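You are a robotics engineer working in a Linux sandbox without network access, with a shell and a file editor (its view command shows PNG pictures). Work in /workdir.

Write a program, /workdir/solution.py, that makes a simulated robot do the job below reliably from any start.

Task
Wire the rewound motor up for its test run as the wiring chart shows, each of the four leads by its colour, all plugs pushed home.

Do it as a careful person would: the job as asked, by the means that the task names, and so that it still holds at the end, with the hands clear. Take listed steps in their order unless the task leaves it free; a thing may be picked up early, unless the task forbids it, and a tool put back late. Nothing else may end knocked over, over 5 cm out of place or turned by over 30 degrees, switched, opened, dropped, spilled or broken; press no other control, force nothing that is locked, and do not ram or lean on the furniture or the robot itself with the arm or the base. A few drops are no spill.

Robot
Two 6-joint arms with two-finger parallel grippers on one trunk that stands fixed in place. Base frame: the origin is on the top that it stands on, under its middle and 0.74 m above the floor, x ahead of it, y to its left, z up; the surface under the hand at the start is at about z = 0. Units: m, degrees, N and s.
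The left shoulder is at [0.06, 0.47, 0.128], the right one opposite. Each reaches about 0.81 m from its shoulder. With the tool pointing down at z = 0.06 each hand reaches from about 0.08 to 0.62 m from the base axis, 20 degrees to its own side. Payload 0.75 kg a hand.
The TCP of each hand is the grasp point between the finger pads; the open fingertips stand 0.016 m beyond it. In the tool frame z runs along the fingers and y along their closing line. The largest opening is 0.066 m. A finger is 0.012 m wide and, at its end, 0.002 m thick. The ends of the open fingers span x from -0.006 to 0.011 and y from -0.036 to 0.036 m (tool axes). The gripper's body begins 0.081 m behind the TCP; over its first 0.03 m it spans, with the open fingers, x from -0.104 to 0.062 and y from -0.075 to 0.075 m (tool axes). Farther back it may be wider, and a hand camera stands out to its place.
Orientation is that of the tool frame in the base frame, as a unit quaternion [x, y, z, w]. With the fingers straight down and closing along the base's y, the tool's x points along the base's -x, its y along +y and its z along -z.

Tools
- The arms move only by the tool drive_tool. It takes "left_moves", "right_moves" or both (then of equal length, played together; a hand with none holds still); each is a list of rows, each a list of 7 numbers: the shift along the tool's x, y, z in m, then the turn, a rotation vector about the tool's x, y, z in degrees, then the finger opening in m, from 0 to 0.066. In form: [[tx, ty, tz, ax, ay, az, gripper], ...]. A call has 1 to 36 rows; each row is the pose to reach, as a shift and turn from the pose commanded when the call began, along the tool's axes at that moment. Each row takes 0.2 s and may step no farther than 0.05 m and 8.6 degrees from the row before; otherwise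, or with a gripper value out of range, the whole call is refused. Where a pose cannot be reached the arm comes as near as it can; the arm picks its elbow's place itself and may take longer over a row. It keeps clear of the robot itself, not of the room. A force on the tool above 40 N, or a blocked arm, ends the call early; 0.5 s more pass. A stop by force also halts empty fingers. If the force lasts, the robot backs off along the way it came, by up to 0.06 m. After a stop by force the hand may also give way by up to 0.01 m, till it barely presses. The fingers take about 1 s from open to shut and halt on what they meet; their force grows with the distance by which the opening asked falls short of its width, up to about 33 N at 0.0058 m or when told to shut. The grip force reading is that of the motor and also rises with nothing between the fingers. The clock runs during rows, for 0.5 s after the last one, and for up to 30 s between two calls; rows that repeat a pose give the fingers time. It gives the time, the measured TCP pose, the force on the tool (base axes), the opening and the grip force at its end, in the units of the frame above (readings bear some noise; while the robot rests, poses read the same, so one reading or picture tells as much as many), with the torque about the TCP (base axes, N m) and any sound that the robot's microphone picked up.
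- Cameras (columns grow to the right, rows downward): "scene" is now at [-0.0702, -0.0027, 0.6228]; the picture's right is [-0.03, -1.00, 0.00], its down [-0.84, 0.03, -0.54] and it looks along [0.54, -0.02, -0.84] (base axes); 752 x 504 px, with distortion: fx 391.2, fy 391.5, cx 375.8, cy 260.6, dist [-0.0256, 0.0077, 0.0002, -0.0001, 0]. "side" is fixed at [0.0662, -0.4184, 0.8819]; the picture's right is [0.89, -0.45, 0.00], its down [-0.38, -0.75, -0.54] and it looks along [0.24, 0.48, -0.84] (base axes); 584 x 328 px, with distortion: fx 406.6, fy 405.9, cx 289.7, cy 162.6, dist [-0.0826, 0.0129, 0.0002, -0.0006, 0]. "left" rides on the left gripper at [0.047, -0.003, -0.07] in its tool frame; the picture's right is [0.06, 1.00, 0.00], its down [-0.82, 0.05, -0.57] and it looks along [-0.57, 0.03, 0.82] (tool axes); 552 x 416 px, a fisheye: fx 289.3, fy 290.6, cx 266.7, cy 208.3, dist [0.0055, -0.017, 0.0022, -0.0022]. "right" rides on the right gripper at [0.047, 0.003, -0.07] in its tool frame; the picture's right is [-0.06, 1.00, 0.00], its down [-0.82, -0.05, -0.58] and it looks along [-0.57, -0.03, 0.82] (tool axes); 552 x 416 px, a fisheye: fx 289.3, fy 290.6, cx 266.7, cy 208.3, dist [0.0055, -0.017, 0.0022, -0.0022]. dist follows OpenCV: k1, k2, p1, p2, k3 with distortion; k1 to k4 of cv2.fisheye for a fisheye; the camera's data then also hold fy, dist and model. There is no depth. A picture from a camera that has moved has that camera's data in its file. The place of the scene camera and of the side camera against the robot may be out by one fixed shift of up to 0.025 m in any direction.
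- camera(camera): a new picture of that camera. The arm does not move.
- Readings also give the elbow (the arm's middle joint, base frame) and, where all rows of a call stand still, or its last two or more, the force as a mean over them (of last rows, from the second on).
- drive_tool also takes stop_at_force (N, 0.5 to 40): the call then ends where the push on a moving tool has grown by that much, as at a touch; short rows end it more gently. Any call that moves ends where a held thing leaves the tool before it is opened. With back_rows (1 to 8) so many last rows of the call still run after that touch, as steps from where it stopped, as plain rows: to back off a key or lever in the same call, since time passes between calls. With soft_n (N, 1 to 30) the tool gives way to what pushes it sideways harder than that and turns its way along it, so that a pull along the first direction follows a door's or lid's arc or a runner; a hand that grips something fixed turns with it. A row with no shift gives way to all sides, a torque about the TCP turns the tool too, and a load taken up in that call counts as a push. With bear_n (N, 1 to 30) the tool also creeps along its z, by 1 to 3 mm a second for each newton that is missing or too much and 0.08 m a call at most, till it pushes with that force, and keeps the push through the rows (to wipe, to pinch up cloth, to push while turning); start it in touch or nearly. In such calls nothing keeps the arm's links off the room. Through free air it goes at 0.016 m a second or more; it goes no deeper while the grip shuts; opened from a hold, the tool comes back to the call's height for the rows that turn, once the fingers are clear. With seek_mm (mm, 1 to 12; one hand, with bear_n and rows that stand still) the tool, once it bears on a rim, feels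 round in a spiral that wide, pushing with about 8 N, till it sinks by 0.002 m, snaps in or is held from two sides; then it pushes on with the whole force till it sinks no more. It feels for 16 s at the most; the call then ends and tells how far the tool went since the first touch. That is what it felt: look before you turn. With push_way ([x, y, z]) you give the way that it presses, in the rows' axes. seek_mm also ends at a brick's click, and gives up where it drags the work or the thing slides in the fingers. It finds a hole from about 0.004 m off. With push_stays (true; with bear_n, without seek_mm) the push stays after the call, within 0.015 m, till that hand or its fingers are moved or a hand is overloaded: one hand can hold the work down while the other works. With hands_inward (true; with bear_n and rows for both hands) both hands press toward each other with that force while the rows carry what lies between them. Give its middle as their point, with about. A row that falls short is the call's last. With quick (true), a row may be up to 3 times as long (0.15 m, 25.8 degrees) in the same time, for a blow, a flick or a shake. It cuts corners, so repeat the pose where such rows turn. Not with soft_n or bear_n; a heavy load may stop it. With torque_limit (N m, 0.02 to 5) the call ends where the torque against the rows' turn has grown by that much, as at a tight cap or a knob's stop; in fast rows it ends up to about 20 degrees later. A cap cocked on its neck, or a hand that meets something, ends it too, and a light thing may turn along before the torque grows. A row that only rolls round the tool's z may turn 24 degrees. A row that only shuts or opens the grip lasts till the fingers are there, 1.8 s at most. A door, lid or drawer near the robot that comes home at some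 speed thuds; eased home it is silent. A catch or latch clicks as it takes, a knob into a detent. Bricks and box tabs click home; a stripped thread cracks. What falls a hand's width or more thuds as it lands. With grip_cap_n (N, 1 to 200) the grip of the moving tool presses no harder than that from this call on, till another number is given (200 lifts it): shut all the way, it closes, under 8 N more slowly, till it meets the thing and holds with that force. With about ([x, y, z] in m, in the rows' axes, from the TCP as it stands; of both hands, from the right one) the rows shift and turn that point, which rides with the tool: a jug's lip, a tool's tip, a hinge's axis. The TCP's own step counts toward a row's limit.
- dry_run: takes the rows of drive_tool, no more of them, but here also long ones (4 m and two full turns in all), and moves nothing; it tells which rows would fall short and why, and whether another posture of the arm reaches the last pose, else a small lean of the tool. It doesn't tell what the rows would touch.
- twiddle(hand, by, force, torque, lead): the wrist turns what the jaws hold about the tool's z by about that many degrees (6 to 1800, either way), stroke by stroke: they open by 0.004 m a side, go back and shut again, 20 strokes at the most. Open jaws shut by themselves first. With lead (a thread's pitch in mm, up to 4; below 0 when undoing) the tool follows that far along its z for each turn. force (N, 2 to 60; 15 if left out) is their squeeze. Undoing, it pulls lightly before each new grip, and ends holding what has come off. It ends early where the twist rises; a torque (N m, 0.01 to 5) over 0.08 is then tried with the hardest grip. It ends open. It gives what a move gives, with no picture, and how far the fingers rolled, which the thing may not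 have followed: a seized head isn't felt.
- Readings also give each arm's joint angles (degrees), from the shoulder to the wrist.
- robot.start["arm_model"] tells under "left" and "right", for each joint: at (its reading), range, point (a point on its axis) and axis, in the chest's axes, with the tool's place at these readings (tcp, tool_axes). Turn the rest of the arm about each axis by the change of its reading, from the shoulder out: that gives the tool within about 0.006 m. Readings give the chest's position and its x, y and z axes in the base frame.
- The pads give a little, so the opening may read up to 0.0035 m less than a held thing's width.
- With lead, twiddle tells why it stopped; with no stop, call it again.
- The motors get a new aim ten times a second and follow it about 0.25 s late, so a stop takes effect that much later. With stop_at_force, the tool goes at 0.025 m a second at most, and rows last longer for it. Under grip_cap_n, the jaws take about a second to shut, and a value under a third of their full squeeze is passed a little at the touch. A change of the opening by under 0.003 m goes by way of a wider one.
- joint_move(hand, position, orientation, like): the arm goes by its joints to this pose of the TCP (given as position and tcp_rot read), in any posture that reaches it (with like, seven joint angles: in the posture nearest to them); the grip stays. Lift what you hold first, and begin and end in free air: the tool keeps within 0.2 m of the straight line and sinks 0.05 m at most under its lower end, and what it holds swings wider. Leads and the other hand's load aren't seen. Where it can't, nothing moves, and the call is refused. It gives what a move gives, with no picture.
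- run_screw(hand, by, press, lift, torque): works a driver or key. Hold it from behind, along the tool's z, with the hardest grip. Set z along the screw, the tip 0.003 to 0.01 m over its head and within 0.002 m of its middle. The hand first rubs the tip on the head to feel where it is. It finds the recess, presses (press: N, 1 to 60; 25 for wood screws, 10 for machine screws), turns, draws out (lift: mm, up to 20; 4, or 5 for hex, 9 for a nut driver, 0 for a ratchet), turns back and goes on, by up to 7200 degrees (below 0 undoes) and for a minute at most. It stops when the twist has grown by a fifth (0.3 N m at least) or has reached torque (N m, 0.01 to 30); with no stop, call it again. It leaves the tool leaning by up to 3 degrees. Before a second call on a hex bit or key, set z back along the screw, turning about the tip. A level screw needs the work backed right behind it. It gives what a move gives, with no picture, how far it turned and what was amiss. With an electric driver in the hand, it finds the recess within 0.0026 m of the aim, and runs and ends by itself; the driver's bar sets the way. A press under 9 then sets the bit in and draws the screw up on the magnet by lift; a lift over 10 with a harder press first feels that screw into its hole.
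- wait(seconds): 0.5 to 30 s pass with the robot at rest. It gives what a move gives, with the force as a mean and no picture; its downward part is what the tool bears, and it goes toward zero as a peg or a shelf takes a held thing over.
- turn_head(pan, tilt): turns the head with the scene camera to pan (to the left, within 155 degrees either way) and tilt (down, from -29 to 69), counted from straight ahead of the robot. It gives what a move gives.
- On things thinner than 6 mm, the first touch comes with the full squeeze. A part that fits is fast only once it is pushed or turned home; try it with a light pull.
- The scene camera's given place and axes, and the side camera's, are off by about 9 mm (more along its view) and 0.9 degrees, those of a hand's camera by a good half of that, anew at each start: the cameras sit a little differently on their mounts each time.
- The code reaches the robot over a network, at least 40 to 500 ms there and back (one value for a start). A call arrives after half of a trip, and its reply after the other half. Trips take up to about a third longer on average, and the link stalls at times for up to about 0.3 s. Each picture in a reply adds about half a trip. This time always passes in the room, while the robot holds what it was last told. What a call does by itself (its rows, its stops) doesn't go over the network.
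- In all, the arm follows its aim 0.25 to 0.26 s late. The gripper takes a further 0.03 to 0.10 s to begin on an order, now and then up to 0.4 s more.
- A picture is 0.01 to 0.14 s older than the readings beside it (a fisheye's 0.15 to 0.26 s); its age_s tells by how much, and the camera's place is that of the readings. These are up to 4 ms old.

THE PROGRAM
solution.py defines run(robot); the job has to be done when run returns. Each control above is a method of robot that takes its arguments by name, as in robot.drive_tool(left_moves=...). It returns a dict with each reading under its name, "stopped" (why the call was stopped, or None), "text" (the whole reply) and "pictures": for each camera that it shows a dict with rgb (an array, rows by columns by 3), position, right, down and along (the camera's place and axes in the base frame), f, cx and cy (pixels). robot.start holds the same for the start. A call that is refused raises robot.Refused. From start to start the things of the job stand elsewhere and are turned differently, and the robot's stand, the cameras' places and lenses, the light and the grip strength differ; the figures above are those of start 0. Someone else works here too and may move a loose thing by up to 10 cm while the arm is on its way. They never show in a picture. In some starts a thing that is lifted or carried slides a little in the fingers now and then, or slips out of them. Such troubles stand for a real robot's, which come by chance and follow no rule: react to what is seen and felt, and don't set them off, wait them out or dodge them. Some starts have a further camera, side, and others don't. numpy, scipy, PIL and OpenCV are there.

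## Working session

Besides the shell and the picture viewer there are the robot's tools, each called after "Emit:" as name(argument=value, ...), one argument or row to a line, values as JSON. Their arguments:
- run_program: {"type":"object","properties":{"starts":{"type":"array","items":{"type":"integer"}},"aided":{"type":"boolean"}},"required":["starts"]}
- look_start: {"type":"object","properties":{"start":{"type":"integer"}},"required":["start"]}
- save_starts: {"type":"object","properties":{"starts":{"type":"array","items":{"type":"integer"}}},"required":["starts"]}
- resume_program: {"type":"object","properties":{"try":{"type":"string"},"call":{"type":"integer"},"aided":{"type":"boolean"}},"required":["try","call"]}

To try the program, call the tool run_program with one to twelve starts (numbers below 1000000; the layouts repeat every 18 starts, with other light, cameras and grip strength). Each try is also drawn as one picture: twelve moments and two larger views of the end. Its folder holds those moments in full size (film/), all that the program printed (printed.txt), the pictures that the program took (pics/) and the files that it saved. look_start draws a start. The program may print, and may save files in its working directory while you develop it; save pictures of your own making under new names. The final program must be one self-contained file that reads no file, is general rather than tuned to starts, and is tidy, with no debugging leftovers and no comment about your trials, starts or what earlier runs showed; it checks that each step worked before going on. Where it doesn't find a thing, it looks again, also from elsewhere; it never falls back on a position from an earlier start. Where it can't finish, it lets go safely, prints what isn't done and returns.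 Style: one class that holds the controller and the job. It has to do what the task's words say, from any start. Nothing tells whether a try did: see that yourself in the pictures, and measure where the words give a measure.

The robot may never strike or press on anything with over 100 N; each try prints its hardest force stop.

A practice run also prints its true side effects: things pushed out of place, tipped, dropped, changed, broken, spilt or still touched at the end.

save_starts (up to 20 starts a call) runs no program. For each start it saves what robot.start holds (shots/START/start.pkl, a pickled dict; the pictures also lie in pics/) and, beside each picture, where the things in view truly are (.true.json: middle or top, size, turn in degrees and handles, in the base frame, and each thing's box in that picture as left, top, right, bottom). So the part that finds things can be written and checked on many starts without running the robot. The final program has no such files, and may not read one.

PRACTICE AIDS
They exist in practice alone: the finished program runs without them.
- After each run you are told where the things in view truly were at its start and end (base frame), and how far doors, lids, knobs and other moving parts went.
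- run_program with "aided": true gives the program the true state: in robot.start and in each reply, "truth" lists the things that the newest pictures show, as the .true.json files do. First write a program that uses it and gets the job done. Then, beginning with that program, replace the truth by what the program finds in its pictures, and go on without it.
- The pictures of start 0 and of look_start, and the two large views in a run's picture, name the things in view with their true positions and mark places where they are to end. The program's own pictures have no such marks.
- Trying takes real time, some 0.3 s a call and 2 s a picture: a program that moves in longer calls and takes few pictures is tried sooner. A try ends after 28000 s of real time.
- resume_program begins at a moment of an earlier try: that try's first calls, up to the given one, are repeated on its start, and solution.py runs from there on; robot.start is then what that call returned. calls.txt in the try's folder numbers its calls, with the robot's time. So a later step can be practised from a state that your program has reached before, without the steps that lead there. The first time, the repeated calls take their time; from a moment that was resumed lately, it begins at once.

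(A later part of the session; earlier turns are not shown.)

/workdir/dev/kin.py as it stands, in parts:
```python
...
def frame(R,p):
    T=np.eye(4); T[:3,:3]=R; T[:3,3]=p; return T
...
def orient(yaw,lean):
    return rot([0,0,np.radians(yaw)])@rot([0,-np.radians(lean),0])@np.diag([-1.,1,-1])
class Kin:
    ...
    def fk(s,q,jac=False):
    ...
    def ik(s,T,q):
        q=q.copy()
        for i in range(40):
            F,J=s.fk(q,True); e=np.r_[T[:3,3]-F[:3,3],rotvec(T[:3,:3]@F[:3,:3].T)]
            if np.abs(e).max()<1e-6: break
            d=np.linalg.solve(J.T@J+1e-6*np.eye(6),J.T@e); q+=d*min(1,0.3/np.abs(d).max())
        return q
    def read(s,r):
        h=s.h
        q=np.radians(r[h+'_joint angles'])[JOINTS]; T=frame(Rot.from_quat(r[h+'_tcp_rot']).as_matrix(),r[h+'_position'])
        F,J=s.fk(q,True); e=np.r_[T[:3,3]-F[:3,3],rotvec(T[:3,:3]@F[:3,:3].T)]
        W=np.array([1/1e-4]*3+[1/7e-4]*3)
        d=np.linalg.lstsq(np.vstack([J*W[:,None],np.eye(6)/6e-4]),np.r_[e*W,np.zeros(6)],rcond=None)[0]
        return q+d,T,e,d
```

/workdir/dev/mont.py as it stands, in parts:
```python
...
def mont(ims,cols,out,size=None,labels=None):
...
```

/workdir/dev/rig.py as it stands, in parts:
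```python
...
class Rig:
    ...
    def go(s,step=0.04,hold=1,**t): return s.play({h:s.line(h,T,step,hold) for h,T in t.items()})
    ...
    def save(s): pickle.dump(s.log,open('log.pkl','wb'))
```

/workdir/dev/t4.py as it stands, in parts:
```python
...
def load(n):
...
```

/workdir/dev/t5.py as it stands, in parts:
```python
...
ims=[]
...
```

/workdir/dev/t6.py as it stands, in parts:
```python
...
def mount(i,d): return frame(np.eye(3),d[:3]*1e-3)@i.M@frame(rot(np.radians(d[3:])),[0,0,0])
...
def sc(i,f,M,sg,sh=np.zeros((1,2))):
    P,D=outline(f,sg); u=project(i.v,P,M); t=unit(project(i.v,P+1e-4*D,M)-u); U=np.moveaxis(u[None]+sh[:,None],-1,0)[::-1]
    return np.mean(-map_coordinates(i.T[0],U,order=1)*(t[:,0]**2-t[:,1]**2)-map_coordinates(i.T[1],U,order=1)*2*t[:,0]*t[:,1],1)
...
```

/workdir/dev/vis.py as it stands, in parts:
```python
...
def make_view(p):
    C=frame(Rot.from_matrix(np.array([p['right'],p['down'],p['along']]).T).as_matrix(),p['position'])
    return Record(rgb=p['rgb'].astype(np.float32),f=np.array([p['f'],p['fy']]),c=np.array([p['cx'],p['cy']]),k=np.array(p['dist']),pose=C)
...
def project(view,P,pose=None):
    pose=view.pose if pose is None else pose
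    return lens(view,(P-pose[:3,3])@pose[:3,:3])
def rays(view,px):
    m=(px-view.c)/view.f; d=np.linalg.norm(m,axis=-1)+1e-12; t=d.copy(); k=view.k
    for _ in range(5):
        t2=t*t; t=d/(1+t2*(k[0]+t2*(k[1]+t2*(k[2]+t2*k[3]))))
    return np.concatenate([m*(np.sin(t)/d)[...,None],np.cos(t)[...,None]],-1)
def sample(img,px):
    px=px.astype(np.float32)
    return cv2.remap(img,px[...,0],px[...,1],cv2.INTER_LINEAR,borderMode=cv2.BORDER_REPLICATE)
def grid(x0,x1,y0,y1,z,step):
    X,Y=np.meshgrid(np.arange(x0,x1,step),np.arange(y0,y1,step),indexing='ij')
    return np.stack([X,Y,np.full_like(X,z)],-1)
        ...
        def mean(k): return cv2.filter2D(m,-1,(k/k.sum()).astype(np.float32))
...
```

```bash
cd /workdir; cat > dev/t7.py <<'E'
exec(open('dev/t6.py').read().split("for it in range(3)")[0])
f=np.array([-2.4,8.0,0.18,0.18,0.46,0])
def inst(p,M):
    v=make_view(p); g=cv2.GaussianBlur(v.rgb,(0,0),0.7); gx=cv2.Sobel(g,-1,1,0)/8; gy=cv2.Sobel(g,-1,0,1)/8
    t=np.stack([(gx*gx-gy*gy).mean(-1),(2*gx*gy).mean(-1)]); m=np.sqrt(np.hypot(*t))
    return Record(v=v,M=M(v),T=t/(m+1e-3)/(cv2.dilate(m,np.ones((5,5)))+3),d=np.zeros(6))
_o=outline
def fit(i,w):
    global outline
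    outline=lambda f,sg:_o(f,sg,w)
    for it in range(3):
        tips=np.array([[0.003,sg*w/2,0.016] for sg in(1,-1)]); M=mount(i,i.d); U=project(i.v,tips,M); S=[]
        r=np.arange(-35,36) if it==0 else np.arange(-3,3.1,0.1); sh=np.stack(np.meshgrid(r,r),-1).reshape(-1,2)
        for k,sg in enumerate((1,-1)): s=sc(i,f,M,sg,sh); U[k]+=sh[s.argmax()]; S.append(s.max())
        i.d=least_squares(lambda d:np.r_[(project(i.v,tips,mount(i,d))-U).ravel()/0.2,d[:3]/4,d[3:]/0.4],i.d).x
    return U,np.array(S)
log=pickle.load(open('runs/003_start0/log.pkl','rb')); k=Kin(pickle.load(open('shots/0/start.pkl','rb')),'left')
for l in log:
    if l[0]=='pic' and l[1]=='left':
        i=inst(l[2]['pictures']['left'],lambda v:inv(k.fk(k.read(l[3])[0]))@v.pose); w=l[3]['left_grip_width']; U,S=fit(i,w); R=rays(i.v,U)@i.M[:3,:3].T
        R=R/np.hypot(R[:,0],R[:,2])[:,None]; print(w,S,i.d,'sep/dist %.4f'%(R[0,1]-R[1,1]), 'dist %.4f'%(w/(R[0,1]-R[1,1])))
D=[]
for n in range(18):
    st=pickle.load(open(f'shots/{n}/start.pkl','rb'))
    for h in('left','right'):
        i=inst(st['pictures'][h],lambda v:inv(Kin(st,h).T0)@v.pose); U,S=fit(i,0.0661); D.append(np.r_[i.d,S])
D=np.array(D); print(D.mean(0),D.std(0),D.min(0),D.max(0),sep='\n')
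# top view of the bench with calibrated poses
st,obs,S=pickle.load(open('v/ba5.pkl','rb')); ims=[]
c=S[2:6].mean(0)
for o,z in ((obs[2],0.04),(obs[3],0.04),(obs[2],0.0)):
    o.v.pose=o.C; G=grid(c[0]-0.08,c[0]+0.28,c[1]-0.25,c[1]+0.25,z,0.001)[:360,:500]; im=sample(o.v.rgb,project(o.v,G))[...,::-1].astype(np.uint8).copy()
    im[0::20,10::4]=(0,255,255); im[::4,10::20]=(0,255,255); im[80,:]=255; im[:,250]=255; ims.append(im)
mont(ims,3,'v/a.png')
E
python3 dev/t7.py
```

```text
0.0661 [0.7  0.58] [-2.18 -0.79 -6.73 -0.08 -0.01 -0.04] sep/dist 0.6488 dist 0.1019
0.0661 [0.51 0.37] [-2.44 -0.78 -6.13 -0.09 -0.03  0.1 ] sep/dist 0.6508 dist 0.1016
0.0661 [0.52 0.54] [-2.31 -0.68 -6.45 -0.08 -0.01  0.01] sep/dist 0.6493 dist 0.1018
0.0661 [0.54 0.58] [-2.57 -0.94 -6.64 -0.09 -0.02  0.01] sep/dist 0.6490 dist 0.1019
0.03 [0.59 0.53] [-3.07 -0.84 -5.76 -0.09 -0.02  0.04] sep/dist 0.2975 dist 0.1008
0.0122 [0.14 0.38] [ 23.51  10.58 -65.51  -0.21  -0.3    2.02] sep/dist 0.0636 dist 0.1917
0.0122 [0.19 0.23] [-15.02  -1.64  23.34  -0.     0.23  -1.6 ] sep/dist 0.1769 dist 0.0690
[-1.53  0.86  0.78 -0.   -0.    0.16  0.66  0.59]
[4.   2.86 7.18 0.07 0.19 1.39 0.11 0.12]
[ -9.53  -6.6  -14.8   -0.13  -0.73  -5.08   0.4    0.31]
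[ 5.83  5.98 19.55  0.14  0.63  4.76  0.81  0.78]
```

View /workdir/v/a.png

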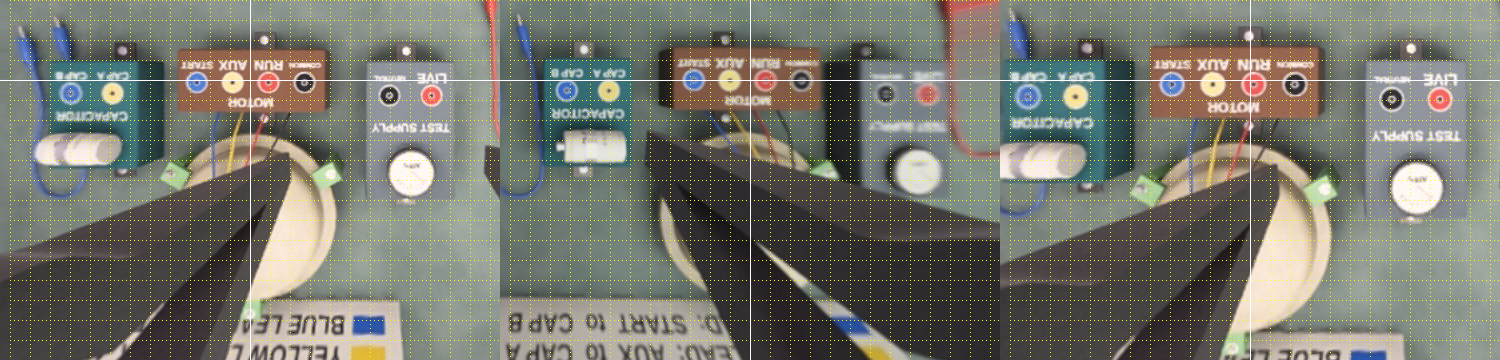

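```bash
cd /workdir; cat > solution.py <<'E'
import sys; sys.path.insert(0,'/workdir/dev')
from rig import *
def run(robot):
    t=time.time(); g=Rig(robot)
    def F(sg,x,y,z,yaw,lean): return frame(orient(sg*yaw,lean),[x,sg*y,z])
    v=(0.24,0.14,0.12,0,52); g.go(left=F(1,*v),right=F(-1,*v))
    q0={h:g.k[h].ik(g.cmd[h],g.q(h)) for h in g.k}
    for a in [-2,0,0,0,0,0]+list(np.arange(1,25)*0.05)+list(1.2-np.arange(1,21)*0.15)+[0,-2,0,-2,0,-2,0]:
        g.go(hold=1,**{h:g.k[h].fk(q0[h]+np.radians(a)) for h in g.k})
    g.save()
E
cat > dev/t8.py <<'E'
import pickle,sys,glob; sys.path.insert(0,'dev')
from kin import *
import cv2
img=np.full((6*170,1500,3),255,np.uint8); row=0
log=pickle.load(open(sorted(glob.glob('runs/*/log.pkl'))[-1],'rb')); st=log[0][1]
D=[l for l in log if l[0]=='drive'][1:]
for c,h in enumerate(('left','right')):
    k=Kin(st,h); Q=[];C=[]
    for l in D:
        q=k.read(l[2])[0]; Q.append(q); C.append(k.ik(l[1][h],q))
    Q=np.degrees(Q-C[1]);C=np.degrees(C-C[1])
    for j in range(6):
        for A,col in((C,(0,0,0)),(Q,(0,0,255))):
            for i,a in enumerate(A[:,j]): cv2.circle(img,(c*750+10+i*12,int(j*170+70-a*42)),2,col,-1)
cv2.imwrite('v/a.png',img)
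E
```

```text
(no output)
```

Emit:
run_program(
  starts=[3],
  aided=true,
)

```text
start 3: the program ran to its end; ended at 60 s after 58 calls; force stops 0; side effects: none; picture: runs/005_start3/film.png
truly, at the start (base frame, m): red test lead middle [0.47, 0.285, 0.003]; red test plug middle [0.361, 0.294, 0.006], turned -83.0 degrees; red test plug middle [0.366, 0.252, 0.006], turned -83.0 degrees; black test lead middle [0.384, 0.354, 0.003]; black test plug middle [0.29, 0.407, 0.006], turned -108.0 degrees; black test plug middle [0.277, 0.368, 0.006], turned -108.0 degrees; yellow test lead middle [0.243, -0.226, 0.003]; yellow test plug middle [0.135, -0.214, 0.006], turned -55.0 degrees; yellow test plug middle [0.159, -0.249, 0.006], turned -55.0 degrees; blue test lead middle [0.211, -0.144, 0.003]; blue test plug middle [0.131, -0.091, 0.006], turned -68.0 degrees; blue test plug middle [0.146, -0.13, 0.006], turned -68.0 degrees; wiring chart middle [0.612, -0.001, 0.133], turned -92.0 degrees
truly, at the end (base frame, m): red test lead middle [0.47, 0.285, 0.003]; red test plug middle [0.361, 0.294, 0.006], turned -83.0 degrees; red test plug middle [0.366, 0.252, 0.006], turned -83.0 degrees; black test lead middle [0.384, 0.354, 0.003]; black test plug middle [0.29, 0.407, 0.006], turned -108.0 degrees; black test plug middle [0.277, 0.368, 0.006], turned -108.0 degrees; yellow test lead middle [0.243, -0.226, 0.003]; yellow test plug middle [0.135, -0.214, 0.006], turned -55.0 degrees; yellow test plug middle [0.159, -0.249, 0.006], turned -55.0 degrees; blue test lead middle [0.211, -0.144, 0.003]; blue test plug middle [0.131, -0.091, 0.006], turned -68.0 degrees; blue test plug middle [0.146, -0.13, 0.006], turned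 -68.0 degrees; wiring chart middle [0.612, -0.001, 0.133], turned -92.0 degrees; slot insulator middle [0.231, 0.556, 0.028], turned 0.0 degrees
```

```bash
cd /workdir; python3 dev/t8.py
```

```text
(no output)
```

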